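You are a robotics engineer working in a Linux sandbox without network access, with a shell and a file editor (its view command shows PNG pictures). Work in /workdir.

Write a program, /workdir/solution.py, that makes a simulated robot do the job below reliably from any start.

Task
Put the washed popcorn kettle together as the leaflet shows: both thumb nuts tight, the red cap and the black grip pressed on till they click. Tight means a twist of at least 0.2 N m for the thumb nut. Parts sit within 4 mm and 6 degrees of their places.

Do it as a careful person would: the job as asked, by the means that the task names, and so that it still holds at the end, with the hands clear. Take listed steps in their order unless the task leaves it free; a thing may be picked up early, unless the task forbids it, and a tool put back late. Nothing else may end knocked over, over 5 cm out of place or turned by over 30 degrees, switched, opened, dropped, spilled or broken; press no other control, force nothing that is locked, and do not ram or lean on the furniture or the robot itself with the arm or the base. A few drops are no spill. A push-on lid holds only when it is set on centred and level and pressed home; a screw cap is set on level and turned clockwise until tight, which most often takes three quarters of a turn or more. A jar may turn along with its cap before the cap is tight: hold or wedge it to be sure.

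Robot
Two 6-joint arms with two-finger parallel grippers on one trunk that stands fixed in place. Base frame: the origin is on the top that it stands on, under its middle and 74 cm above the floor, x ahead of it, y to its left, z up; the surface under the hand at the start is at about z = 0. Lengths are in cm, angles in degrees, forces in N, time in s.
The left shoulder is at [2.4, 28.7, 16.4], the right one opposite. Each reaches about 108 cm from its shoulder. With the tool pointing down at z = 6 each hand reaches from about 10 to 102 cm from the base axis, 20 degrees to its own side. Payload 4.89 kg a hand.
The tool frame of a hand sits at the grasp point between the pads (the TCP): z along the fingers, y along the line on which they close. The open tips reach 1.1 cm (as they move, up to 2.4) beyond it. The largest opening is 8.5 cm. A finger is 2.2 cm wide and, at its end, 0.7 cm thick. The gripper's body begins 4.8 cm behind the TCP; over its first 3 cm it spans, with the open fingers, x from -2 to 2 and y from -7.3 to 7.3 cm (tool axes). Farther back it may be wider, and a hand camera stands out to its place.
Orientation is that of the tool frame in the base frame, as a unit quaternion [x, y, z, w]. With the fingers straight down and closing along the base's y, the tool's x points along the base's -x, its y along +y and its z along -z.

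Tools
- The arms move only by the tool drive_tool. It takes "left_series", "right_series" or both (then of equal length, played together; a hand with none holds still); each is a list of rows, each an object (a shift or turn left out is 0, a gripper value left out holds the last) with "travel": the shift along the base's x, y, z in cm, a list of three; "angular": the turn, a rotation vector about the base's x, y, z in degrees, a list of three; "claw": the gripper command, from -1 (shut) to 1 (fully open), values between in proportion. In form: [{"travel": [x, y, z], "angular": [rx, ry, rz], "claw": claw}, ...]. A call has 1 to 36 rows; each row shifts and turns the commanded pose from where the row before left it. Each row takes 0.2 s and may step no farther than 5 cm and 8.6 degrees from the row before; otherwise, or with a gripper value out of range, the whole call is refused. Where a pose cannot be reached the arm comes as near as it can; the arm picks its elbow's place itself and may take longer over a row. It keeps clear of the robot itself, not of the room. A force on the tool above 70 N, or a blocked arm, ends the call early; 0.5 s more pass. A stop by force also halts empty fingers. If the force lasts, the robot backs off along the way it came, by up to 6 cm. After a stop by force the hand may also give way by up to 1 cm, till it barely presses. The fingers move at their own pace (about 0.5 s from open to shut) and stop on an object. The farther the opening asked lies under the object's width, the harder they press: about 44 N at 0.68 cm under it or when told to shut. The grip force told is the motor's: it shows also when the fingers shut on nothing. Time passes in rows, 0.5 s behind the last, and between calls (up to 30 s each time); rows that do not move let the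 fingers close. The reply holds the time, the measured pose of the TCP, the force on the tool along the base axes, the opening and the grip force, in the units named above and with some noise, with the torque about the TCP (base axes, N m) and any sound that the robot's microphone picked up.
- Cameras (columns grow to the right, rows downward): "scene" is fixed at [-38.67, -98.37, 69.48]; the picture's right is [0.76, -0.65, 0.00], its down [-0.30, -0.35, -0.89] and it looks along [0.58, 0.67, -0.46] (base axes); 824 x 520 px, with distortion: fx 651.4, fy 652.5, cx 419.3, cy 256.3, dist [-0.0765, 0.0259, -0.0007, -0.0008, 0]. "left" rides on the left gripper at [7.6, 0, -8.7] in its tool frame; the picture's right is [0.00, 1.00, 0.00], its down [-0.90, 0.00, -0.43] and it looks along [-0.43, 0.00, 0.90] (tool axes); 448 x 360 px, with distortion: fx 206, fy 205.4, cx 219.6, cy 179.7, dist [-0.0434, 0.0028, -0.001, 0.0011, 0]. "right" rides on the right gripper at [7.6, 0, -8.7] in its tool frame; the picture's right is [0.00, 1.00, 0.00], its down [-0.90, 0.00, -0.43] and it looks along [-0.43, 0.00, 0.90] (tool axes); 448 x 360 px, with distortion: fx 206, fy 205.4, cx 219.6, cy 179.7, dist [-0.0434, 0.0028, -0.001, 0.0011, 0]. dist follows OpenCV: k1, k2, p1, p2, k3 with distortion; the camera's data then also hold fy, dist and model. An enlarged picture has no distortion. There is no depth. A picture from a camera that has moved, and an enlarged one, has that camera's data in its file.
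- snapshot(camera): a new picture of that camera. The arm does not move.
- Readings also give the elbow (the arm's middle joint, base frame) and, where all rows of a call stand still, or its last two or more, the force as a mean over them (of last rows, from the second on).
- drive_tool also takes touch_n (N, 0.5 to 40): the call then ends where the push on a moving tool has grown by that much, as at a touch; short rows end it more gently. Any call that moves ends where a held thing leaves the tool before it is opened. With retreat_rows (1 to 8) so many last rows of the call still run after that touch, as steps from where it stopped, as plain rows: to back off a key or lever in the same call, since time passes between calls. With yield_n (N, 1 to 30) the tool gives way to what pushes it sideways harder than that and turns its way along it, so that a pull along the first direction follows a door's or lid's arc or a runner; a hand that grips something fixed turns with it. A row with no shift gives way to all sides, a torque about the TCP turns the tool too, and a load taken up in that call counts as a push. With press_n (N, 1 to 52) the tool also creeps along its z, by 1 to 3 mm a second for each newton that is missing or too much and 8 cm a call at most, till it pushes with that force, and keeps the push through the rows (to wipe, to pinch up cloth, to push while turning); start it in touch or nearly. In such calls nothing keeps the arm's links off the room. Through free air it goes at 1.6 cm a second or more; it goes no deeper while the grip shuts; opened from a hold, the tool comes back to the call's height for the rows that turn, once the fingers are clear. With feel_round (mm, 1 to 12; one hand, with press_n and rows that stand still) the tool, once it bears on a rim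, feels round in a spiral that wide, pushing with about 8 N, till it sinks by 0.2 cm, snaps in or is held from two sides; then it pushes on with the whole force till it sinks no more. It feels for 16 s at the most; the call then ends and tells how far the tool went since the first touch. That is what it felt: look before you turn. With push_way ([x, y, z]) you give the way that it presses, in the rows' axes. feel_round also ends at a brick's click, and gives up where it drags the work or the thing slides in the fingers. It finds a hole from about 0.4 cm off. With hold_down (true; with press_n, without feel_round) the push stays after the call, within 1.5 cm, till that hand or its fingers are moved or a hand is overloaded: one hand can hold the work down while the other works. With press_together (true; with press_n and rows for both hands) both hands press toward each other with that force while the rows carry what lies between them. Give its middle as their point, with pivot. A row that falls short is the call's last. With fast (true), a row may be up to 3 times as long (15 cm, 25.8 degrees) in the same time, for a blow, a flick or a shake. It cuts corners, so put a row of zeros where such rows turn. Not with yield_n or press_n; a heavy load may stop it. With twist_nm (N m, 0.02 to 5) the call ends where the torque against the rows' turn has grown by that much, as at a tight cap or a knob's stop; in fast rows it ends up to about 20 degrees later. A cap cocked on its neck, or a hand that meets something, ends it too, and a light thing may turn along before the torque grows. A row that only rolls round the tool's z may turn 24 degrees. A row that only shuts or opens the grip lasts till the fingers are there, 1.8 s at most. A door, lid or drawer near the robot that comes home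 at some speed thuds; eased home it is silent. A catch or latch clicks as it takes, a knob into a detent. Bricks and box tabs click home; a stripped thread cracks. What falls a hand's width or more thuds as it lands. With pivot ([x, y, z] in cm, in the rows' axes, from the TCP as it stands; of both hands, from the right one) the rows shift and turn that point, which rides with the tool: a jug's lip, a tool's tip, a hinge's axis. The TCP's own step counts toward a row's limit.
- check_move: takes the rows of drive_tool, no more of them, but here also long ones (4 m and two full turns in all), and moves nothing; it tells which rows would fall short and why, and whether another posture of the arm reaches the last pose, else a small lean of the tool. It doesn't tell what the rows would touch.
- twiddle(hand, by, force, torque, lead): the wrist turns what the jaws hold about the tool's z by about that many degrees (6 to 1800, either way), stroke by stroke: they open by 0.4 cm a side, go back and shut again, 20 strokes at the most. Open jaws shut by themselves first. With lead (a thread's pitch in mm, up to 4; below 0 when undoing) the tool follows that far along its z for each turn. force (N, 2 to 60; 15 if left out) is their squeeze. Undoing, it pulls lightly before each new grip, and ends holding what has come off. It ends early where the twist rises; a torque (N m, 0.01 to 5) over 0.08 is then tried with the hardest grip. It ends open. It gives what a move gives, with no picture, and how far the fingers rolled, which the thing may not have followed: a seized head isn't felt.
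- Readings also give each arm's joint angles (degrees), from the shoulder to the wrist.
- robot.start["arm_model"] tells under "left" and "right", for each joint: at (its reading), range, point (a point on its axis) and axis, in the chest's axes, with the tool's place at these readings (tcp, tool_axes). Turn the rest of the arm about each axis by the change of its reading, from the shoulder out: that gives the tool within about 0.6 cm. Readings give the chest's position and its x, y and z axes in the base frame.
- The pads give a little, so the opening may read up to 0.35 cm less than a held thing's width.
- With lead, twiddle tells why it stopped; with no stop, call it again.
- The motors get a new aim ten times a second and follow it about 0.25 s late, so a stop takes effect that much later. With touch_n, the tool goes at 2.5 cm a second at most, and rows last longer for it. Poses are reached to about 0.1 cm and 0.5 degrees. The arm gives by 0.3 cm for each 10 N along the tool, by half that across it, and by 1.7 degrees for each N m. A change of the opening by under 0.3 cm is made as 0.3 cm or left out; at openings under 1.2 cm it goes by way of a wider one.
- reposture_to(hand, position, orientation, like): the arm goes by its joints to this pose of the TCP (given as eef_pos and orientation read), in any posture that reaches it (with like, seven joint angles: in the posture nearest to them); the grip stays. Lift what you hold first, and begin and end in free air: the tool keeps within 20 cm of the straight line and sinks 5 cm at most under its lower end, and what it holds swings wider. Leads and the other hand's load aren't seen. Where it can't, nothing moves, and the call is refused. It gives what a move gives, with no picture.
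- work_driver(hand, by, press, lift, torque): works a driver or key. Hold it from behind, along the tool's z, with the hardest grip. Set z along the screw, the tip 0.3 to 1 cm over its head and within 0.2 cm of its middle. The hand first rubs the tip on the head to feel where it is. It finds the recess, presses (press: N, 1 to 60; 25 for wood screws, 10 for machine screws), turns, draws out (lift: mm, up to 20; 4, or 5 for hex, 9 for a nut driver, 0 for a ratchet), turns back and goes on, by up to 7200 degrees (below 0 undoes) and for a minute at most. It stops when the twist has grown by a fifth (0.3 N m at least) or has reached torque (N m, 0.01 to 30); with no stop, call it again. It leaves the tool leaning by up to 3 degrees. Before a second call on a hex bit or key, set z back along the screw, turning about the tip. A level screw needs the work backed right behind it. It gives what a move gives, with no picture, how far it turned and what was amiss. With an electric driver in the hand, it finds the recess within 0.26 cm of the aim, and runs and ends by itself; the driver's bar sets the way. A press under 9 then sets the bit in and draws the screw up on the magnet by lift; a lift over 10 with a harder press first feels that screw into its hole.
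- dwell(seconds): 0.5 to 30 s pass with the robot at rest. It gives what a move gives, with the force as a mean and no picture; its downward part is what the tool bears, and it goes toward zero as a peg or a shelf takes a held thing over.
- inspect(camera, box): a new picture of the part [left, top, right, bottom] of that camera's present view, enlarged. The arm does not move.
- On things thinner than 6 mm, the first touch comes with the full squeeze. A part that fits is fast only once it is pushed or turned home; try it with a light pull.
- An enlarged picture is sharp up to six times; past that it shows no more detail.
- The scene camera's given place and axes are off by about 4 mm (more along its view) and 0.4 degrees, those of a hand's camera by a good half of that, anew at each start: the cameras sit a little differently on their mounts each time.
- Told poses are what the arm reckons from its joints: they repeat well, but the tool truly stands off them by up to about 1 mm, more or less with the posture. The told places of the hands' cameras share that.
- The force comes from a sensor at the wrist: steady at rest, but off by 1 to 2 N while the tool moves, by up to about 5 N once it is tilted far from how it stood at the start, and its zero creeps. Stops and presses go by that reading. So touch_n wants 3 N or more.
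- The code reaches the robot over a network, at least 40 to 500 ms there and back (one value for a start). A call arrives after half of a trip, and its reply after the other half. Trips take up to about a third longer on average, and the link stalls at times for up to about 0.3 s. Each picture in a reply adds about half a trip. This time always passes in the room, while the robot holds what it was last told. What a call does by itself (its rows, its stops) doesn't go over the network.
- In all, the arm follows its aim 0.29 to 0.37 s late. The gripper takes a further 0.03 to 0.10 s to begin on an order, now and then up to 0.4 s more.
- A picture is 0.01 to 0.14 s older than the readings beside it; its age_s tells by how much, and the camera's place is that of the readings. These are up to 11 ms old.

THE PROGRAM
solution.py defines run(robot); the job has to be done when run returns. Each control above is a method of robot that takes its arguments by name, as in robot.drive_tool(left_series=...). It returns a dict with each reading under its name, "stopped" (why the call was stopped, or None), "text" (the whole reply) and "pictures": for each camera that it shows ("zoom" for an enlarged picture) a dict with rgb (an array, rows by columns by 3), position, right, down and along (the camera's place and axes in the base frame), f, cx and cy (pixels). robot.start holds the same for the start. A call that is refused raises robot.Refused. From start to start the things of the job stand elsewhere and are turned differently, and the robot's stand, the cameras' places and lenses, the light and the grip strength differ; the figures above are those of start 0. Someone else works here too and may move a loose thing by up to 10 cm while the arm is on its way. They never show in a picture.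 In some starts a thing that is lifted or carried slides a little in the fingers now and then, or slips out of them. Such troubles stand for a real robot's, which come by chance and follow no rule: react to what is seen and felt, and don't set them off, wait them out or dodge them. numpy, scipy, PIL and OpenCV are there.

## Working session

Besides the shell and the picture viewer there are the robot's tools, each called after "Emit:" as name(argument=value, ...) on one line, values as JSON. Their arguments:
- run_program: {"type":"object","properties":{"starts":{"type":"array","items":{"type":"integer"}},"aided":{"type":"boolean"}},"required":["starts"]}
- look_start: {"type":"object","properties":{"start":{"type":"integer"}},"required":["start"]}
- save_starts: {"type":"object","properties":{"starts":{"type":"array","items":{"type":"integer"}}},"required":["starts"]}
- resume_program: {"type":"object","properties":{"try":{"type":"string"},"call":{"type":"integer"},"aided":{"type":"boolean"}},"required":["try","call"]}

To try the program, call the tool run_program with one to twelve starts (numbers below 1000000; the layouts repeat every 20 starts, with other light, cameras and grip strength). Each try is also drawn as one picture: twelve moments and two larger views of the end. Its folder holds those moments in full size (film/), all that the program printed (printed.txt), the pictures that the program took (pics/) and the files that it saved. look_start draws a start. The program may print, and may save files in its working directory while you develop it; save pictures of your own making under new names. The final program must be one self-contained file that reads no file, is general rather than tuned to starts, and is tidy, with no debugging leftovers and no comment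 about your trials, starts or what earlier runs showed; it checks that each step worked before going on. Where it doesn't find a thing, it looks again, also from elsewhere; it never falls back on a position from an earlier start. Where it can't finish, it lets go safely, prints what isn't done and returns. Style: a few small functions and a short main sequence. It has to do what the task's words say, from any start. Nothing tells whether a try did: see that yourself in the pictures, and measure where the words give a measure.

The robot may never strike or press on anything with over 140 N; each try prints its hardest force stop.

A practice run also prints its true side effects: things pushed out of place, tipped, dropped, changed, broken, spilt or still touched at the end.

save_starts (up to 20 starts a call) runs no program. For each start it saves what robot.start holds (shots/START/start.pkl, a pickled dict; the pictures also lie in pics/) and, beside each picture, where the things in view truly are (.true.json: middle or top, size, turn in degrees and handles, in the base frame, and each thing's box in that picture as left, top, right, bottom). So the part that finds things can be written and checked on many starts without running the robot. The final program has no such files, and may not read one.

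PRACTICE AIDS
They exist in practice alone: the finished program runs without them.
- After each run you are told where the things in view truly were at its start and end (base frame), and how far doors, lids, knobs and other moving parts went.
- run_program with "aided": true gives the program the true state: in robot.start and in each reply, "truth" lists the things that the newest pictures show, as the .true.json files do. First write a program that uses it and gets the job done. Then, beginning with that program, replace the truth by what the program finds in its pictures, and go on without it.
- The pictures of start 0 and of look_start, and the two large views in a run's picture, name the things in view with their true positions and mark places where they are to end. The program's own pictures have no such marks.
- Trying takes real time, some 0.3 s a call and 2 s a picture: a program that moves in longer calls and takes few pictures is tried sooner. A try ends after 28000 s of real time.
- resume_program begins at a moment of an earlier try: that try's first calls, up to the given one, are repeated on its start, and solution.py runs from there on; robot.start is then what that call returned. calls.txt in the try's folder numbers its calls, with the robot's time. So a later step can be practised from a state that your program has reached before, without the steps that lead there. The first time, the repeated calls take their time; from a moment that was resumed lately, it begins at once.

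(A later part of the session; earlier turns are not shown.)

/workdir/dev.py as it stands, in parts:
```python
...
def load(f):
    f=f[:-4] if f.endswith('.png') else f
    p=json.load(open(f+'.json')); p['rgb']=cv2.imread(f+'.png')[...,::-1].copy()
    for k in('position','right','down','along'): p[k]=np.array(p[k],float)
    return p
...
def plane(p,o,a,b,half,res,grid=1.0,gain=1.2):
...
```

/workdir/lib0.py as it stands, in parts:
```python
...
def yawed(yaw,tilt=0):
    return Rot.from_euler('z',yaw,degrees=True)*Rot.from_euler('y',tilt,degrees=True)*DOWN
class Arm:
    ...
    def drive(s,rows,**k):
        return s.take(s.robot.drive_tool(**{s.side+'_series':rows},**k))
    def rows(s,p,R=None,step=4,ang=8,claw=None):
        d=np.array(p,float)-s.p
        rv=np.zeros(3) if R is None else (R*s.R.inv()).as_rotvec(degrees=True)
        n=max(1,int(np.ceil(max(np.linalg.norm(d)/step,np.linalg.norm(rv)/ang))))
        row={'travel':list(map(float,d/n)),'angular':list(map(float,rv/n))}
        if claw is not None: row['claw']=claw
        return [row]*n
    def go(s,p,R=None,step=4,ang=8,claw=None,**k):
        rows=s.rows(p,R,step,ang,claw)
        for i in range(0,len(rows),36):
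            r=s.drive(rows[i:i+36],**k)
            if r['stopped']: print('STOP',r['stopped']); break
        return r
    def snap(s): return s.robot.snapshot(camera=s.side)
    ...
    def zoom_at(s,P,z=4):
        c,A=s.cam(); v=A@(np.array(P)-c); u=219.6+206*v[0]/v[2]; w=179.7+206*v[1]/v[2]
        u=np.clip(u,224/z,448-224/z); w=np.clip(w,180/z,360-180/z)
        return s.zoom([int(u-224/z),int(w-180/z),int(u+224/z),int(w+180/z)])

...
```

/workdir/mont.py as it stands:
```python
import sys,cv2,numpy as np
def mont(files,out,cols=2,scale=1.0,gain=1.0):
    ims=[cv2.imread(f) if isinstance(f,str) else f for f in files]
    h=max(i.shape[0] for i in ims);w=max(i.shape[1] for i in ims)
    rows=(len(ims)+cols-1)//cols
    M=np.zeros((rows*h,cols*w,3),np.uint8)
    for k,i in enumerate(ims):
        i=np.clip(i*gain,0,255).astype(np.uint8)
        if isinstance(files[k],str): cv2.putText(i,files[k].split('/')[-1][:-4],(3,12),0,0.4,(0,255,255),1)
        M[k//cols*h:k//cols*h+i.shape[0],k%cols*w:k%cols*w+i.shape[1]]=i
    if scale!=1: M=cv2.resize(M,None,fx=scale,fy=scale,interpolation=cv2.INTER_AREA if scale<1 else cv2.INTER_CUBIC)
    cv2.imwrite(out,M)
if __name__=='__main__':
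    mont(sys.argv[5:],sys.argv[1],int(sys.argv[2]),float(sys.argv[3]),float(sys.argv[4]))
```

Emit:
run_program(starts=[30,31,32,33,34,35,36,37,38,39], aided=true)

```text
start 30: the program ran to its end; ended at 34 s after 26 calls; force stops 0; side effects: none; picture: runs/008_start30/film.png
truly, at the start (base frame, cm): inner pot middle [55.3, 20.6, 4.1], turned 62.0 degrees; stirrer middle [29.6, -30.8, 6.3], turned -75.0 degrees; crossbar middle [46.5, -32.4, 1.7], turned -74.0 degrees; spacer middle [16.8, -24.4, 0.8], turned 92.0 degrees; half lid middle [10.3, 11.9, 1.5], turned 168.0 degrees; spacer middle [9.8, -31.4, 0.8], turned 27.0 degrees; half lid middle [29.6, 15.2, 1.5], turned -62.0 degrees; shaft bush middle [42.6, -60.9, 0.7], turned 167.0 degrees; drive gear middle [24.6, 35.0, 0.8], turned 49.0 degrees; thumb nut middle [26.6, -56.9, 0.8], turned -151.0 degrees; thumb nut middle [42.8, -51.6, 0.8], turned 98.0 degrees; handle grip middle [38.2, 28.4, 1.3], turned -150.0 degrees; kettle shell middle [32.2, -7.0, 6.2], turned -90.0 degrees; pod stand leaflet middle [88.6, 22.0, 13.3], turned 90.0 degrees
truly, at the end (base frame, cm): inner pot middle [55.3, 20.6, 4.1], turned 62.0 degrees; stirrer middle [29.6, -30.8, 6.3], turned -75.0 degrees; crossbar middle [46.5, -32.4, 1.7], turned -74.0 degrees; spacer middle [16.8, -24.4, 0.8], turned 92.0 degrees; half lid middle [10.3, 11.9, 1.5], turned 168.0 degrees; half lid middle [29.6, 15.2, 1.5], turned -62.0 degrees; shaft bush middle [42.6, -60.9, 0.7], turned 167.0 degrees; drive gear middle [24.6, 35.0, 0.8], turned 49.0 degrees; thumb nut middle [26.6, -56.9, 0.8], turned -151.0 degrees; thumb nut middle [42.8, -51.6, 0.8], turned 98.0 degrees; handle grip middle [38.2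, 28.4, 1.3], turned -150.0 degrees; kettle leaflet middle [64.2, -33.3, 13.3], turned -91.0 degrees; wooden rest middle [46.5, -32.4, 0.7], turned -74.0 degrees

start 31: the program ran to its end; ended at 34 s after 26 calls; force stops 0; side effects: none; picture: runs/008_start31/film.png
truly, at the start (base frame, cm): inner pot middle [59.0, 28.5, 4.1], turned -178.0 degrees; stirrer middle [22.0, -18.9, 6.3], turned 0.0 degrees; crossbar middle [42.8, -24.7, 1.7], turned -84.0 degrees; spacer middle [46.1, -45.6, 0.8], turned -107.0 degrees; half lid middle [8.5, 13.5, 1.5], turned -2.0 degrees; spacer middle [24.7, -30.9, 0.8], turned 104.0 degrees; half lid middle [36.6, 31.8, 1.5], turned -76.0 degrees; shaft bush middle [40.6, -43.0, 0.7], turned -11.0 degrees; drive gear middle [34.4, 45.7, 0.8], turned -83.0 degrees; thumb nut middle [22.9, -39.4, 0.8], turned -114.0 degrees; thumb nut middle [33.1, -17.0, 0.8], turned -7.0 degrees; shaft cap middle [29.8, -34.9, 0.9], turned -76.0 degrees; handle grip middle [19.1, 36.6, 1.3], turned 96.0 degrees; kettle leaflet middle [61.7, -19.8, 13.3], turned -82.0 degrees; pod stand leaflet middle [88.6, 32.0, 13.3], turned 90.0 degrees; wooden rest middle [42.8, -24.7, 0.7], turned -84.0 degrees
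truly, at the end (base frame, cm): inner pot middle [59.0, 28.5, 4.1], turned -178.0 degrees; stirrer middle [22.0, -18.9, 6.3], turned 0.0 degrees; crossbar middle [42.8, -24.7, 1.7], turned -84.0 degrees; spacer middle [46.1, -45.6, 0.8], turned -107.0 degrees; half lid middle [8.5, 13.5, 1.5], turned -2.0 degrees; spacer middle [24.7, -30.9, 0.8], turned 104.0 degrees; half lid middle [36.6, 31.8, 1.5], turned -76.0 degrees; shaft bush middle [40.6, -43.0, 0.7], turned -11.0 degrees; drive gear middle [34.4, 45.7, 0.8], turned -83.0 degrees; thumb nut middle [22.9, -39.4, 0.8], turned -114.0 degrees; thumb nut middle [33.1, -17.0, 0.8], turned -7.0 degrees; shaft cap middle [29.8, -34.9, 0.9], turned -76.0 degrees; handle grip middle [19.1, 36.6, 1.3], turned 96.0 degrees; kettle leaflet middle [61.7, -19.8, 13.3], turned -82.0 degrees; wooden rest middle [42.8, -24.7, 0.7], turned -84.0 degrees

start 32: the program ran to its end; ended at 29 s after 26 calls; force stops 0; side effects: none; picture: runs/008_start32/film.png
truly, at the start (base frame, cm): inner pot middle [56.6, 25.3, 4.1], turned -22.0 degrees; stirrer middle [19.4, -20.2, 6.3], turned 137.0 degrees; crossbar middle [44.8, -22.7, 1.7], turned -85.0 degrees; spacer middle [46.9, 2.1, 0.8], turned -106.0 degrees; half lid middle [11.8, 27.8, 1.5], turned -137.0 degrees; spacer middle [36.4, -19.6, 0.8], turned -103.0 degrees; half lid middle [36.7, 26.5, 1.5], turned -76.0 degrees; shaft bush middle [37.2, -28.9, 0.7], turned -167.0 degrees; drive gear middle [20.4, 47.3, 0.8], turned -150.0 degrees; thumb nut middle [30.4, -40.7, 0.8], turned 173.0 degrees; thumb nut middle [30.9, -35.4, 0.8], turned 139.0 degrees; shaft cap middle [23.5, -41.9, 0.9], turned -173.0 degrees; handle grip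 middle [37.7, 44.8, 1.3], turned 61.0 degrees; kettle shell middle [32.2, 3.0, 6.2], turned -90.0 degrees; kettle leaflet middle [63.2, -24.4, 13.3], turned -92.0 degrees; pod stand leaflet middle [88.6, 32.0, 13.3], turned 90.0 degrees
truly, at the end (base frame, cm): inner pot middle [56.6, 25.3, 4.1], turned -22.0 degrees; stirrer middle [19.4, -20.2, 6.3], turned 137.0 degrees; crossbar middle [44.8, -22.7, 1.7], turned -85.0 degrees; spacer middle [46.9, 2.1, 0.8], turned -106.0 degrees; half lid middle [11.8, 27.8, 1.5], turned -137.0 degrees; spacer middle [36.4, -19.6, 0.8], turned -103.0 degrees; half lid middle [36.7, 26.5, 1.5], turned -76.0 degrees; shaft bush middle [37.2, -28.9, 0.7], turned -167.0 degrees; drive gear middle [20.4, 47.3, 0.8], turned -150.0 degrees; thumb nut middle [30.4, -40.7, 0.8], turned 173.0 degrees; thumb nut middle [30.9, -35.4, 0.8], turned 139.0 degrees; shaft cap middle [23.5, -41.9, 0.9], turned -173.0 degrees; handle grip middle [37.7, 44.8, 1.3], turned 61.0 degrees; kettle leaflet middle [63.2, -24.4, 13.3], turned -92.0 degrees; wooden rest middle [44.8, -22.7, 0.7], turned -85.0 degrees

start 33: the program ran to its end; ended at 33 s after 26 calls; force stops 0; side effects: none; picture: runs/008_start33/film.png
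truly, at the start (base frame, cm): inner pot middle [62.8, 13.2, 4.1], turned 111.0 degrees; stirrer middle [29.2, -31.1, 6.3], turned -75.0 degrees; crossbar middle [45.5, -34.0, 1.7], turned -90.0 degrees; spacer middle [37.9, -57.7, 0.8], turned -49.0 degrees; half lid middle [10.0, 17.2, 1.5], turned 79.0 degrees; spacer middle [27.5, -43.7, 0.8], turned -39.0 degrees; half lid middle [34.8, 16.9, 1.5], turned -57.0 degrees; shaft bush middle [14.0, -48.5, 0.7], turned 65.0 degrees; drive gear middle [41.7, 32.0, 0.8], turned 136.0 degrees; thumb nut middle [12.3, -16.1, 0.8], turned -18.0 degrees; thumb nut middle [45.2, -54.5, 0.8], turned 155.0 degrees; shaft cap middle [21.4, -49.5, 0.9], turned -13.0 degrees; handle grip middle [20.3, 23.3, 1.3], turned -6.0 degrees; kettle shell middle [32.2, -7.0, 6.2], turned -90.0 degrees; pod stand leaflet middle [88.6, 22.0, 13.3], turned 90.0 degrees; kettle leaflet middle [62.1, -29.3, 13.3], turned -95.0 degrees
truly, at the end (base frame, cm): inner pot middle [62.8, 13.2, 4.1], turned 111.0 degrees; stirrer middle [29.2, -31.1, 6.3], turned -75.0 degrees; crossbar middle [45.5, -34.0, 1.7], turned -90.0 degrees; spacer middle [37.9, -57.7, 0.8], turned -49.0 degrees; half lid middle [10.0, 17.2, 1.5], turned 79.0 degrees; spacer middle [27.5, -43.7, 0.8], turned -39.0 degrees; half lid middle [34.8, 16.9, 1.5], turned -57.0 degrees; drive gear middle [41.7, 32.0, 0.8], turned 136.0 degrees; thumb nut middle [12.3, -16.1, 0.8], turned -18.0 degrees; thumb nut middle [45.2, -54.5, 0.8], turned 155.0 degrees; shaft cap middle [21.4, -49.5, 0.9], turned -13.0 degrees; handle grip middle [20.3, 23.3, 1.3], turned -6.0 degrees; kettle leaflet middle [62.1, -29.3, 13.3], turned -95.0 degrees; wooden rest middle [45.5,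 -34.0, 0.7], turned -90.0 degrees

start 34: the program ran to its end; ended at 32 s after 26 calls; force stops 0; side effects: none; picture: runs/008_start34/film.png
truly, at the start (base frame, cm): inner pot middle [49.9, 8.7, 4.1], turned -83.0 degrees; stirrer middle [26.2, -31.2, 6.3], turned 87.0 degrees; crossbar middle [43.4, -32.9, 1.7], turned -89.0 degrees; half lid middle [10.3, 26.6, 1.5], turned -102.0 degrees; spacer middle [26.5, -53.3, 0.8], turned 118.0 degrees; half lid middle [23.5, 20.4, 1.5], turned -80.0 degrees; shaft bush middle [25.5, -44.9, 0.7], turned 0.0 degrees; drive gear middle [31.6, 36.1, 0.8], turned 98.0 degrees; thumb nut middle [32.6, -47.4, 0.8], turned 146.0 degrees; thumb nut middle [9.0, -14.5, 0.8], turned -143.0 degrees; shaft cap middle [31.2, -42.8, 0.9], turned 79.0 degrees; handle grip middle [48.2, 29.1, 1.3], turned 7.0 degrees; pod stand leaflet middle [83.6, 22.0, 13.3], turned 90.0 degrees
truly, at the end (base frame, cm): inner pot middle [49.9, 8.7, 4.1], turned -83.0 degrees; stirrer middle [26.2, -31.2, 6.3], turned 87.0 degrees; crossbar middle [43.4, -32.9, 1.7], turned -89.0 degrees; spacer middle [14.8, -27.7, 0.8], turned -39.0 degrees; half lid middle [10.3, 26.6, 1.5], turned -102.0 degrees; spacer middle [26.5, -53.3, 0.8], turned 118.0 degrees; half lid middle [23.5, 20.4, 1.5], turned -80.0 degrees; shaft bush middle [25.5, -44.9, 0.7], turned 0.0 degrees; drive gear middle [31.6, 36.1, 0.8], turned 98.0 degrees; thumb nut middle [32.6, -47.4, 0.8], turned 146.0 degrees; thumb nut middle [9.0, -14.5, 0.8], turned -143.0 degrees; shaft cap middle [31.2, -42.8, 0.9], turned 79.0 degrees; handle grip middle [48.2, 29.1, 1.3], turned 7.0 degrees; kettle leaflet middle [59.1, -39.8, 13.3], turned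 -92.0 degrees; wooden rest middle [43.4, -32.9, 0.7], turned -89.0 degrees

start 35: the program ran to its end; ended at 28 s after 26 calls; force stops 0; side effects: none; picture: runs/008_start35/film.png
truly, at the start (base frame, cm): inner pot middle [51.5, 27.2, 4.1], turned -155.0 degrees; stirrer middle [30.6, -25.8, 6.3], turned -85.0 degrees; crossbar middle [47.0, -24.3, 1.7], turned -85.0 degrees; spacer middle [36.7, -47.6, 0.8], turned 105.0 degrees; half lid middle [24.0, 32.4, 1.5], turned 100.0 degrees; half lid middle [10.2, 22.5, 1.5], turned -109.0 degrees; shaft bush middle [40.5, -36.8, 0.7], turned -31.0 degrees; drive gear middle [44.7, 43.6, 0.8], turned 93.0 degrees; thumb nut middle [15.2, -33.5, 0.8], turned -155.0 degrees; thumb nut middle [33.9, -38.3, 0.8], turned 34.0 degrees; handle grip middle [27.6, 54.3, 1.3], turned -104.0 degrees; kettle leaflet middle [63.8, -26.7, 13.3], turned -90.0 degrees; wooden rest middle [47.0, -24.3, 0.7], turned -85.0 degrees; kettle shell middle [32.2, 3.0, 6.2], turned -90.0 degrees; decaf pod carton middle [85.5, -19.0, 5.0], turned 95.0 degrees; pod stand leaflet middle [88.6, 32.0, 13.3], turned 90.0 degrees
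truly, at the end (base frame, cm): inner pot middle [51.5, 27.2, 4.1], turned -155.0 degrees; stirrer middle [30.6, -25.8, 6.3], turned -85.0 degrees; crossbar middle [47.0, -24.3, 1.7], turned -85.0 degrees; spacer middle [36.7, -47.6, 0.8], turned 105.0 degrees; half lid middle [24.0, 32.4, 1.5], turned 100.0 degrees; spacer middle [8.1, -6.5, 0.8], turned 89.0 degrees; half lid middle [10.2, 22.5, 1.5], turned -109.0 degrees; shaft bush middle [40.5, -36.8, 0.7], turned -31.0 degrees; drive gear middle [44.7, 43.6, 0.8], turned 93.0 degrees; thumb nut middle [15.2, -33.5, 0.8], turned -155.0 degrees; thumb nut middle [33.9, -38.3, 0.8], turned 34.0 degrees; shaft cap middle [5.8, -19.1, 0.9], turned 171.0 degrees; handle grip middle [27.6, 54.3, 1.3], turned -104.0 degrees; kettle leaflet middle [63.8, -26.7, 13.3], turned -90.0 degrees; wooden rest middle [47.0, -24.3, 0.7], turned -85.0 degrees

start 36: the program ran to its end; ended at 34 s after 26 calls; force stops 0; side effects: none; picture: runs/008_start36/film.png
truly, at the start (base frame, cm): inner pot middle [50.9, 29.6, 4.1], turned -98.0 degrees; stirrer middle [31.1, -22.8, 6.3], turned 64.0 degrees; crossbar middle [45.5, -24.0, 1.7], turned -90.0 degrees; spacer middle [6.9, -22.7, 0.8], turned -30.0 degrees; half lid middle [9.4, 15.3, 1.5], turned 35.0 degrees; spacer middle [42.6, -39.6, 0.8], turned 40.0 degrees; half lid middle [32.3, 26.3, 1.5], turned -84.0 degrees; shaft bush middle [36.4, -41.4, 0.7], turned 170.0 degrees; drive gear middle [22.7, 44.7, 0.8], turned -16.0 degrees; thumb nut middle [50.6, -42.3, 0.8], turned 136.0 degrees; thumb nut middle [49.7, -49.5, 0.8], turned 130.0 degrees; shaft cap middle [10.4, -14.5, 0.9], turned 4.0 degrees; kettle leaflet middle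 [64.2, -25.0, 13.3], turned -88.0 degrees; pod stand leaflet middle [88.6, 32.0, 13.3], turned 90.0 degrees; wooden rest middle [45.5, -24.0, 0.7], turned -90.0 degrees; kettle shell middle [32.2, 3.0, 6.2], turned -90.0 degrees
truly, at the end (base frame, cm): inner pot middle [50.9, 29.6, 4.1], turned -98.0 degrees; stirrer middle [31.1, -22.8, 6.3], turned 64.0 degrees; crossbar middle [45.5, -24.0, 1.7], turned -90.0 degrees; spacer middle [6.9, -22.7, 0.8], turned -30.0 degrees; half lid middle [9.4, 15.3, 1.5], turned 35.0 degrees; spacer middle [42.6, -39.6, 0.8], turned 40.0 degrees; half lid middle [32.3, 26.3, 1.5], turned -84.0 degrees; shaft bush middle [36.4, -41.4, 0.7], turned 170.0 degrees; drive gear middle [22.7, 44.7, 0.8], turned -16.0 degrees; thumb nut middle [50.6, -42.3, 0.8], turned 136.0 degrees; thumb nut middle [49.7, -49.5, 0.8], turned 130.0 degrees; shaft cap middle [10.4, -14.5, 0.9], turned 4.0 degrees; handle grip middle [32.3, 40.7, 1.3], turned 165.0 degrees; kettle leaflet middle [64.2, -25.0, 13.3], turned -88.0 degrees; wooden rest middle [45.5, -24.0, 0.7], turned -90.0 degrees

start 37: the program ran to its end; ended at 34 s after 26 calls; force stops 0; side effects: none; picture: runs/008_start37/film.png
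truly, at the start (base frame, cm): inner pot middle [47.6, 31.3, 4.1], turned -13.0 degrees; stirrer middle [26.1, -20.1, 6.3], turned -33.0 degrees; crossbar middle [45.5, -24.0, 1.7], turned -90.0 degrees; spacer middle [38.8, -25.7, 0.8], turned -179.0 degrees; half lid middle [8.3, 17.5, 1.5], turned 159.0 degrees; spacer middle [37.4, -40.3, 0.8], turned -51.0 degrees; half lid middle [30.4, 28.1, 1.5], turned -69.0 degrees; shaft bush middle [8.1, -0.1, 0.7], turned 141.0 degrees; drive gear middle [18.7, 41.7, 0.8], turned 81.0 degrees; thumb nut middle [27.4, -38.2, 0.8], turned -137.0 degrees; shaft cap middle [32.9, -39.4, 0.9], turned -31.0 degrees; handle grip middle [37.2, 52.1, 1.3], turned -86.0 degrees; wooden rest middle [45.5, -24.0, 0.7], turned -90.0 degrees; kettle leaflet middle [63.9, -24.0, 13.3], turned -90.0 degrees
truly, at the end (base frame, cm): inner pot middle [47.6, 31.3, 4.1], turned -13.0 degrees; stirrer middle [26.1, -20.1, 6.3], turned -33.0 degrees; crossbar middle [45.5, -24.0, 1.7], turned -90.0 degrees; spacer middle [38.8, -25.7, 0.8], turned -179.0 degrees; half lid middle [8.3, 17.5, 1.5], turned 159.0 degrees; spacer middle [37.4, -40.3, 0.8], turned -51.0 degrees; half lid middle [30.4, 28.1, 1.5], turned -69.0 degrees; shaft bush middle [8.1, -0.1, 0.7], turned 141.0 degrees; drive gear middle [18.7, 41.7, 0.8], turned 81.0 degrees; thumb nut middle [27.4, -38.2, 0.8], turned -137.0 degrees; shaft cap middle [32.9, -39.4, 0.9], turned -31.0 degrees; handle grip middle [37.2, 52.1, 1.3], turned -86.0 degrees; kettle leaflet middle [63.9, -24.0, 13.3], turned -90.0 degrees; wooden rest middle [45.5, -24.0, 0.7], turned -90.0 degrees

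start 38: the program ran to its end; ended at 33 s after 26 calls; force stops 0; side effects: none; picture: runs/008_start38/film.png
truly, at the start (base frame, cm): inner pot middle [48.9, 24.6, 4.1], turned -2.0 degrees; stirrer middle [24.1, -23.3, 6.3], turned 81.0 degrees; crossbar middle [46.9, -25.1, 1.7], turned -83.0 degrees; spacer middle [37.5, -21.6, 0.8], turned -114.0 degrees; half lid middle [14.9, 23.4, 1.5], turned -175.0 degrees; spacer middle [38.8, -15.8, 0.8], turned 163.0 degrees; half lid middle [30.3, 26.3, 1.5], turned -105.0 degrees; shaft bush middle [37.2, -41.1, 0.7], turned -92.0 degrees; drive gear middle [18.7, 45.2, 0.8], turned -45.0 degrees; thumb nut middle [38.4, -45.7, 0.8], turned -12.0 degrees; thumb nut middle [25.9, -36.9, 0.8], turned 147.0 degrees; handle grip middle [47.0, 50.3, 1.3], turned -72.0 degrees; kettle leaflet middle [63.0, -25.4, 13.3], turned -89.0 degrees; wooden rest middle [46.9, -25.1, 0.7], turned -83.0 degrees; kettle shell middle [32.2, 3.0, 6.2], turned -90.0 degrees; pod stand leaflet middle [88.6, 32.0, 13.3], turned 90.0 degrees
truly, at the end (base frame, cm): inner pot middle [48.9, 24.6, 4.1], turned -2.0 degrees; stirrer middle [24.1, -23.3, 6.3], turned 81.0 degrees; crossbar middle [46.9, -25.1, 1.7], turned -83.0 degrees; spacer middle [37.5, -21.6, 0.8], turned -114.0 degrees; half lid middle [14.9, 23.4, 1.5], turned -175.0 degrees; spacer middle [38.8, -15.8, 0.8], turned 163.0 degrees; half lid middle [30.3, 26.3, 1.5], turned -105.0 degrees; shaft bush middle [37.2, -41.1, 0.7], turned -92.0 degrees; drive gear middle [18.7, 45.2, 0.8], turned -45.0 degrees; thumb nut middle [38.4, -45.7, 0.8], turned -12.0 degrees; thumb nut middle [25.9, -36.9, 0.8], turned 147.0 degrees; handle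 grip middle [47.0, 50.3, 1.3], turned -72.0 degrees; kettle leaflet middle [63.0, -25.4, 13.3], turned -89.0 degrees; wooden rest middle [46.9, -25.1, 0.7], turned -83.0 degrees

start 39: the program ran to its end; ended at 26 s after 26 calls; force stops 0; side effects: none; picture: runs/008_start39/film.png
truly, at the start (base frame, cm): inner pot middle [58.2, 18.6, 4.1], turned 31.0 degrees; stirrer middle [26.3, -26.2, 6.3], turned -95.0 degrees; crossbar middle [46.1, -30.4, 1.7], turned -91.0 degrees; spacer middle [10.3, -20.7, 0.8], turned 175.0 degrees; half lid middle [19.6, 20.2, 1.5], turned 94.0 degrees; spacer middle [15.1, -7.5, 0.8], turned 76.0 degrees; half lid middle [36.8, 22.9, 1.5], turned -90.0 degrees; shaft bush middle [25.6, -41.8, 0.7], turned -40.0 degrees; thumb nut middle [31.6, -40.5, 0.8], turned -121.0 degrees; thumb nut middle [42.0, -45.5, 0.8], turned -107.0 degrees; shaft cap middle [21.2, -41.2, 0.9], turned 58.0 degrees; handle grip middle [37.1, 38.9, 1.3], turned -88.0 degrees; kettle leaflet middle [63.6, -34.2, 13.3], turned -90.0 degrees; wooden rest middle [46.1, -30.4, 0.7], turned -91.0 degrees; kettle shell middle [32.2, -2.0, 6.2], turned -90.0 degrees; pod stand leaflet middle [88.6, 27.0, 13.3], turned 90.0 degrees
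truly, at the end (base frame, cm): inner pot middle [58.2, 18.6, 4.1], turned 31.0 degrees; stirrer middle [26.3, -26.2, 6.3], turned -95.0 degrees; crossbar middle [46.1, -30.4, 1.7], turned -91.0 degrees; spacer middle [10.3, -20.7, 0.8], turned 175.0 degrees; half lid middle [19.6, 20.2, 1.5], turned 94.0 degrees; spacer middle [15.1, -7.5, 0.8], turned 76.0 degrees; half lid middle [36.8, 22.9, 1.5], turned -90.0 degrees; shaft bush middle [25.6, -41.8, 0.7], turned -40.0 degrees; drive gear middle [19.1, 44.6, 0.8], turned 139.0 degrees; thumb nut middle [31.6, -40.5, 0.8], turned -121.0 degrees; thumb nut middle [42.0, -45.5, 0.8], turned -107.0 degrees; shaft cap middle [21.2, -41.2, 0.9], turned 58.0 degrees; handle grip middle [37.1, 38.9, 1.3], turned -88.0 degrees; kettle leaflet middle [63.6, -34.2, 13.3], turned -90.0 degrees; wooden rest middle [46.1, -30.4, 0.7], turned -91.0 degrees
```

```bash
cd /workdir; cat > mklay.py <<'EOF'
import pickle,glob,json,numpy as np,cv2
from mont import mont
LAY={}
for d in sorted(glob.glob('runs/00[78]_start*')):
    s=int(d.split('start')[1])%20; th={}
    for r in pickle.load(open(d+'/survey.pkl','rb')):
        for t in r.get('truth',[]): th[(t['name'],tuple(t['centre']))]=t
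    LAY[s]=[dict(name=t['name'],c=t['centre'],yaw=t['yaw']) for t in th.values()]
json.dump(LAY,open('layouts.json','w'))
ims=[]
for s,th in sorted(LAY.items()):
    im=np.full((270,420,3),255,np.uint8); P=lambda x,y:(int(210-3*y),int(240-3*x))
    names=[t['name'] for t in th]
    print(s,[ (n,names.count(n)) for n,k in(('spacer',2),('thumb nut',2),('half lid',2),('shaft cap',1),('shaft bush',1),('drive gear',1),('handle grip',1),('kettle shell',1)) if names.count(n)!=k],end='; ')
    for y in(42,-42): cv2.circle(im,P(6,y),23,(90,90,90),-1);cv2.circle(im,P(6,y),72,(190,190,190),1)
    cv2.circle(im,P(-2,0),15,(90,90,90),-1)
    for t in th:
        x,y,_=t['c'];n=t['name'];a=np.radians(t['yaw']);u=np.array([np.cos(a),np.sin(a)]);v=np.array([-u[1],u[0]]);c=np.array([x,y])
        def rect(l,w,col): cv2.polylines(im,[np.array([P(*(c+i*l/2*u+j*w/2*v)) for i,j in((1,1),(1,-1),(-1,-1),(-1,1))])],True,col,1)
        if n=='inner pot': cv2.circle(im,P(x,y),24,(0,0,0),1)
        if n=='kettle shell': cv2.circle(im,P(x+2.8,y),26,(200,0,0),1); rect(23.4,23,(255,200,200)); cv2.line(im,P(-10,y+64.5),P(80,y+64.5),(0,0,0),2)
        if n=='stirrer':
            for w in(u,v): cv2.line(im,P(*(c-6.8*w)),P(*(c+6.8*w)),(0,0,0),1)
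        if n=='crossbar': rect(23.6,3,(0,0,0))
        if n=='kettle leaflet': rect(42,19.3,(0,150,0))
        if n=='half lid': rect(16.1,6.6,(200,100,0))
        if n=='handle grip': cv2.line(im,P(*(c-3.5*v)),P(*(c+3.5*v)),(0,0,0),6)
        for k,r,col in(('spacer',3,(200,200,0)),('thumb nut',4,(0,160,230)),('shaft bush',3,(0,120,120)),('shaft cap',3,(0,0,255)),('drive gear',7,(120,120,120))):
            if n==k: cv2.circle(im,P(x,y),r,col,-1)
    cv2.putText(im,str(s),(380,20),0,.6,(0,0,0),2); cv2.rectangle(im,(0,0),(419,269),(0,0,0),1)
    ims.append(im)
mont(ims,'/tmp/a.png',4)
EOF
python3 mklay.py
```

```text
0 []; 1 []; 2 []; 3 []; 4 []; 5 []; 6 []; 7 []; 8 []; 9 []; 10 []; 11 []; 12 []; 13 []; 14 []; 15 []; 16 []; 17 []; 18 []; 19 []; 
```

View /tmp/a.png

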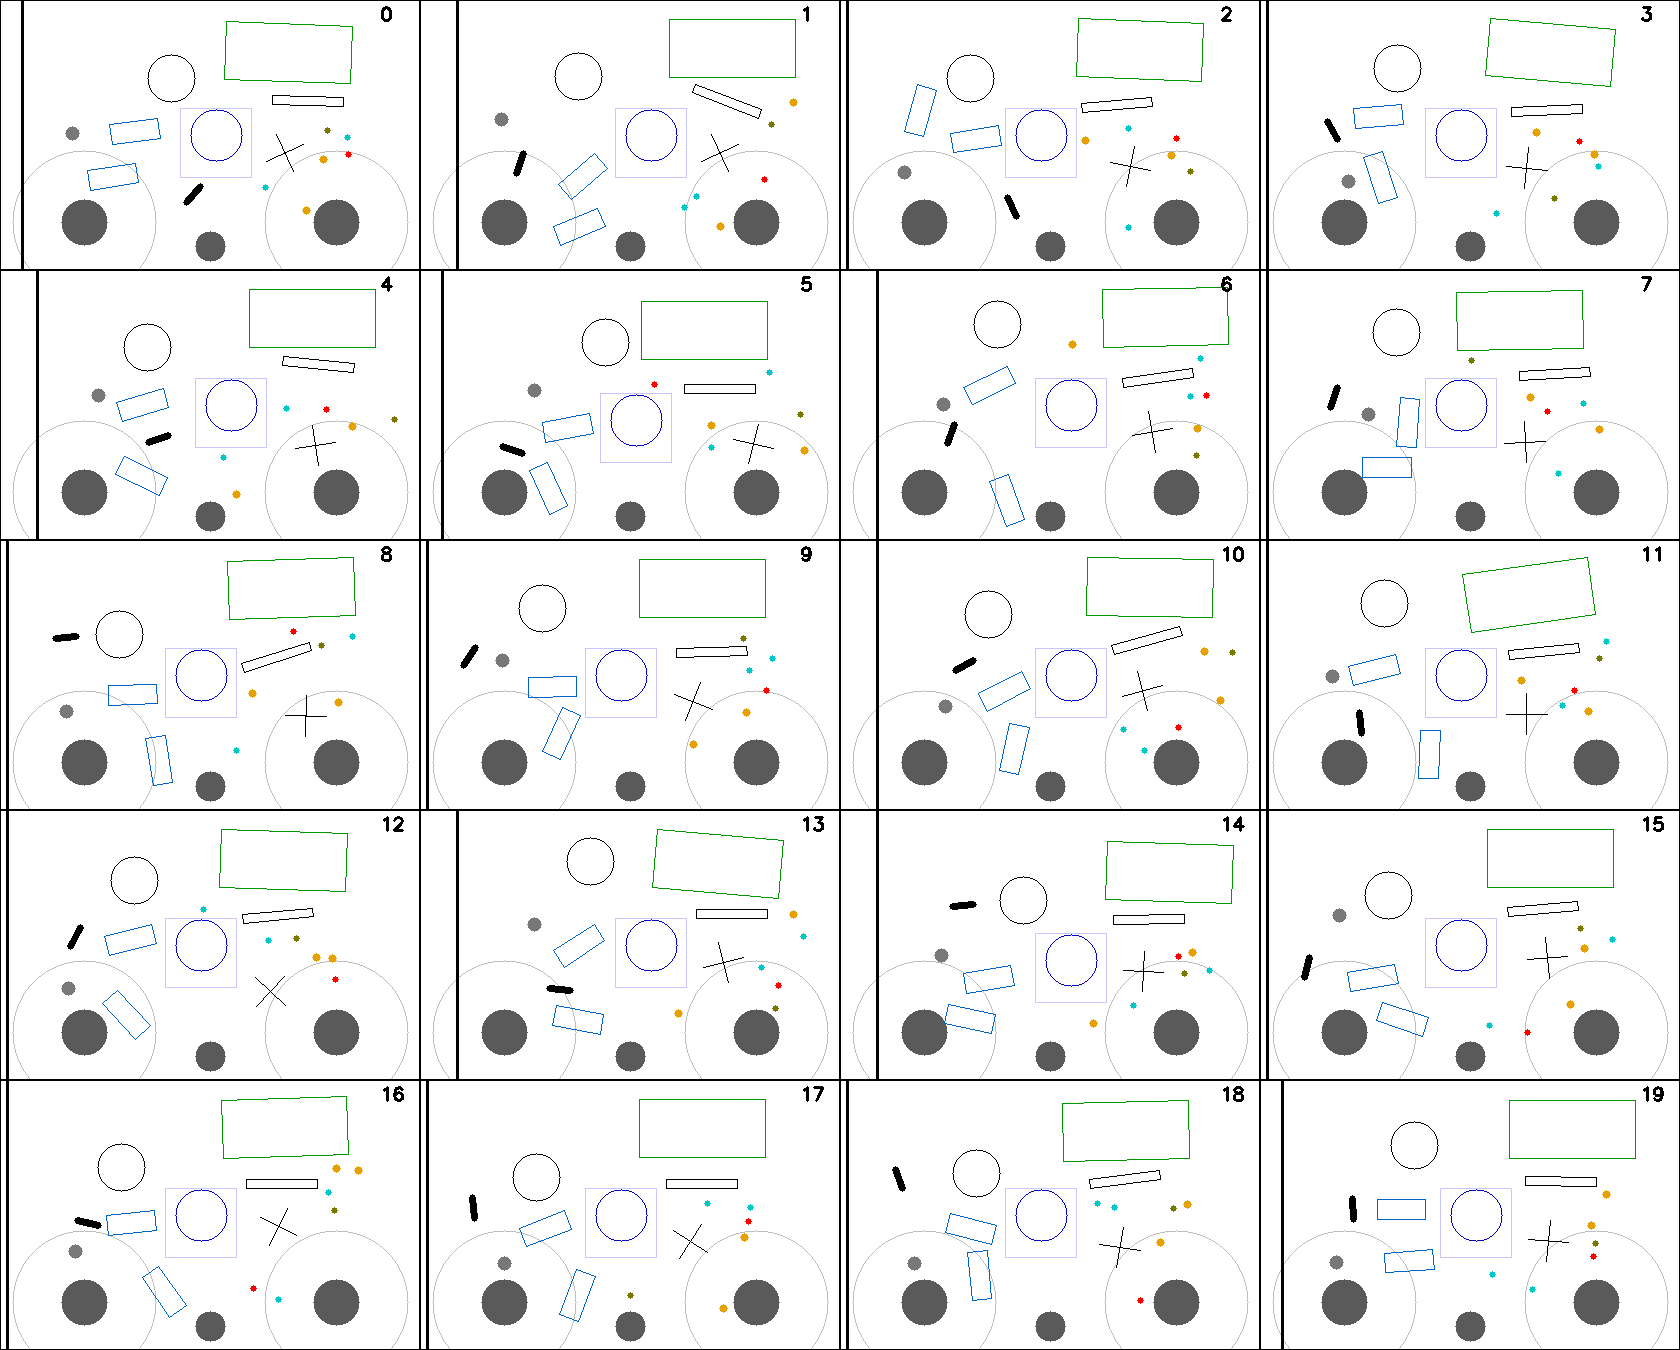

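```bash
cd /workdir; cat lib0.py > solution.py; cat >> solution.py <<'EOF'
def chk(a,pts):
    p,R=a.p,a.R; rows=[]
    for q,S in pts:
        rows.append({'travel':list(map(float,np.array(q)-p)),'angular':list(map(float,(S*R.inv()).as_rotvec(degrees=True)))}); p,R=np.array(q,float),S
    return a.robot.check_move(**{a.side+'_series':rows})
def run(robot):
    L,R=Arm(robot,'left'),Arm(robot,'right')
    L.go([45,32,42]); R.go([45,-40,42])
    R.go([45,-15,30],yawed(0)); L.go([42,22,38],yawed(-90,-60)); L.snap()
    R.go([45,-15,30],yawed(90)); L.snap()
    R.drive([{'claw':-0.5}]*4); L.zoom_at([45,-15,33],2.5)
    R.drive([{'claw':-1}]*4); L.zoom_at([45,-15,33],2.5)
    R.go([45,-15,30],yawed(0)); L.zoom_at([45,-15,33],2.5)
    R.drive([{'claw':1}]*4)
    L.go([45,32,42],yawed(0)); R.go([40,-35,30],yawed(0))
    rng=np.random.default_rng(0); out=[]
    for i in range(700):
        a=R if i<400 else L
        if i==550: R.go([20,-75,35],yawed(-60))
        if i%4==3: p=np.array([rng.uniform(-8,10),rng.uniform(-10,10),rng.uniform(2,40)])
        else:
            b=rng.uniform(-60,110); r=rng.uniform(8,24); p=np.array([6+r*np.cos(np.radians(b)),-42+r*np.sin(np.radians(b)),rng.uniform(2,10)])
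        az=np.degrees(np.arctan2(p[1]+42,p[0]-6))+rng.uniform(-70,70)
        S=yawed(az,rng.uniform(0,60))*Rot.from_euler('z',rng.choice([0,180])+rng.uniform(-30,30),degrees=True)
        pts=[(p-S.apply([0,0,14])+[0,0,10],S),(p,S)]
        out.append((a.side,a.r,[(q,T.as_quat()) for q,T in pts],chk(a,pts)['text'],R.r['right_joint angles'],L.r['left_joint angles']))
    pickle.dump(out,open('probe.pkl','wb'))
EOF
```

```text
(no output)
```

Emit:
run_program(starts=[0])

```text
start 0: the program ran to its end; ended at 181 s after 717 calls; force stops 0; side effects: none; picture: runs/009_start0/film.png
truly, at the start (base frame, cm): inner pot middle [54.0, 12.7, 4.1], turned -177.0 degrees; stirrer middle [29.0, -25.0, 6.3], turned -65.0 degrees; crossbar middle [46.3, -32.7, 1.7], turned -91.0 degrees; spacer middle [34.2, -45.7, 0.8], turned 179.0 degrees; half lid middle [21.1, 32.3, 1.5], turned -81.0 degrees; half lid middle [36.2, 25.0, 1.5], turned -83.0 degrees; shaft bush middle [36.5, -39.2, 0.7], turned 169.0 degrees; drive gear middle [35.5, 45.9, 0.8], turned 143.0 degrees; thumb nut middle [26.9, -37.7, 0.8], turned -99.0 degrees; shaft cap middle [28.6, -46.0, 0.9], turned 119.0 degrees; handle grip middle [15.3, 5.6, 1.3], turned 49.0 degrees; kettle leaflet middle [62.4, -26.1, 13.3], turned -92.0 degrees; wooden rest middle [46.3, -32.7, 0.7], turned -91.0 degrees; ristretto pod carton middle [85.5, -46.0, 5.0], turned 93.0 degrees; lungo pod carton middle [85.5, -35.0, 5.0], turned 88.0 degrees; decaf pod carton middle [85.5, -24.0, 5.0], turned 95.0 degrees
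truly, at the end (base frame, cm): inner pot middle [54.0, 12.7, 4.1], turned -177.0 degrees; stirrer middle [29.0, -25.0, 6.3], turned -65.0 degrees; crossbar middle [46.3, -32.7, 1.7], turned -91.0 degrees; spacer middle [34.2, -45.7, 0.8], turned 179.0 degrees; half lid middle [21.1, 32.3, 1.5], turned -81.0 degrees; spacer middle [17.4, -18.5, 0.8], turned 4.0 degrees; half lid middle [36.2, 25.0, 1.5], turned -83.0 degrees; shaft bush middle [36.5, -39.2, 0.7], turned 169.0 degrees; drive gear middle [35.5, 45.9, 0.8], turned 143.0 degrees; thumb nut middle [26.9, -37.7, 0.8], turned -99.0 degrees; thumb nut middle [9.9, -32.0, 0.8], turned -21.0 degrees; shaft cap middle [28.6, -46.0, 0.9], turned 119.0 degrees; handle grip middle [15.3, 5.6, 1.3], turned 49.0 degrees
```

```bash
cd /workdir; ls runs/009_start0/pics/*.png; python3 - <<'EOF'
from dev import *; from mont import mont
import glob,pickle,re,collections
F=[f for f in sorted(glob.glob('runs/009_start0/pics/*.png')) if '000_' not in f]
ims=[plane(load(f),[45,-15,38],[-1,0,0],[0,0,-1],h,h/250,1,2) for f,h in zip(F,(16,16,12,12,12))]
ims.append(plane(load('runs/006_start0/pics/043_left'),[-3,0,15],[1,0,0],[0,0,-1],25,.1,5,1.5))
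mont(ims,'/tmp/a.png',3)
o=pickle.load(open('runs/009_start0/probe.pkl','rb'))
print(collections.Counter((r[0],re.sub(r'[-\d.]+','#',r[3])[:130]) for r in o).most_common(14))
EOF
```

```text
runs/009_start0/pics/000_left.png
runs/009_start0/pics/000_right.png
runs/009_start0/pics/000_scene.png
runs/009_start0/pics/006_left.png
runs/009_start0/pics/009_left.png
runs/009_start0/pics/011_zoom.png
runs/009_start0/pics/013_zoom.png
runs/009_start0/pics/016_zoom.png
[(('right', 'every row is in reach'), 131), (('right', "right hand would fall short: row # (row #: the arm would meet the robot's body; short by # cm and # degrees; no clear posture reac"), 123), (('left', 'left hand would fall short: row #, # (row #: the arm would meet the other arm; short by # cm and # degrees; no clear posture reach'), 113), (('right', "right hand would fall short: row #, # (row #: the arm would meet the robot's body; short by # cm and # degrees; no clear posture r"), 50), (('left', 'every row is in reach'), 43), (('right', 'right hand would fall short: row #, # (row #: joint # at its end (# is at the shoulder); short by # cm and # degrees; another post'), 36), (('left', 'left hand would fall short: row #, # (row #: joint # at its end (# is at the shoulder); short by # cm and # degrees; no clear post'), 35), (('right', 'right hand would fall short: row #, # (row #: joint # at its end (# is at the shoulder); short by # cm and # degrees; no clear pos'), 29), (('left', 'left hand would fall short: row # (row #: the arm would meet the other arm; short by # cm and # degrees; no clear posture reaches '), 29), (('left', 'left hand would fall short: row #, # (row #: joint # at its end (# is at the shoulder); short by # cm and # degrees; another postu'), 20), (('left', "left hand would fall short: row #,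 # (row #: the arm would meet the robot's body; short by # cm and # degrees; no clear posture re"), 19), (('left', "left hand would fall short: row # (row #: the arm would meet the robot's body; short by # cm and # degrees; no clear posture reach"), 18), (('right', 'right hand would fall short: row #, # (row #: the arm would meet the other arm; short by # cm and # degrees; no clear posture reac'), 17), (('left', 'left hand would fall short: row #, # (row #: the arm would meet the other arm; short by # cm and # degrees; another posture of the'), 13)]
```

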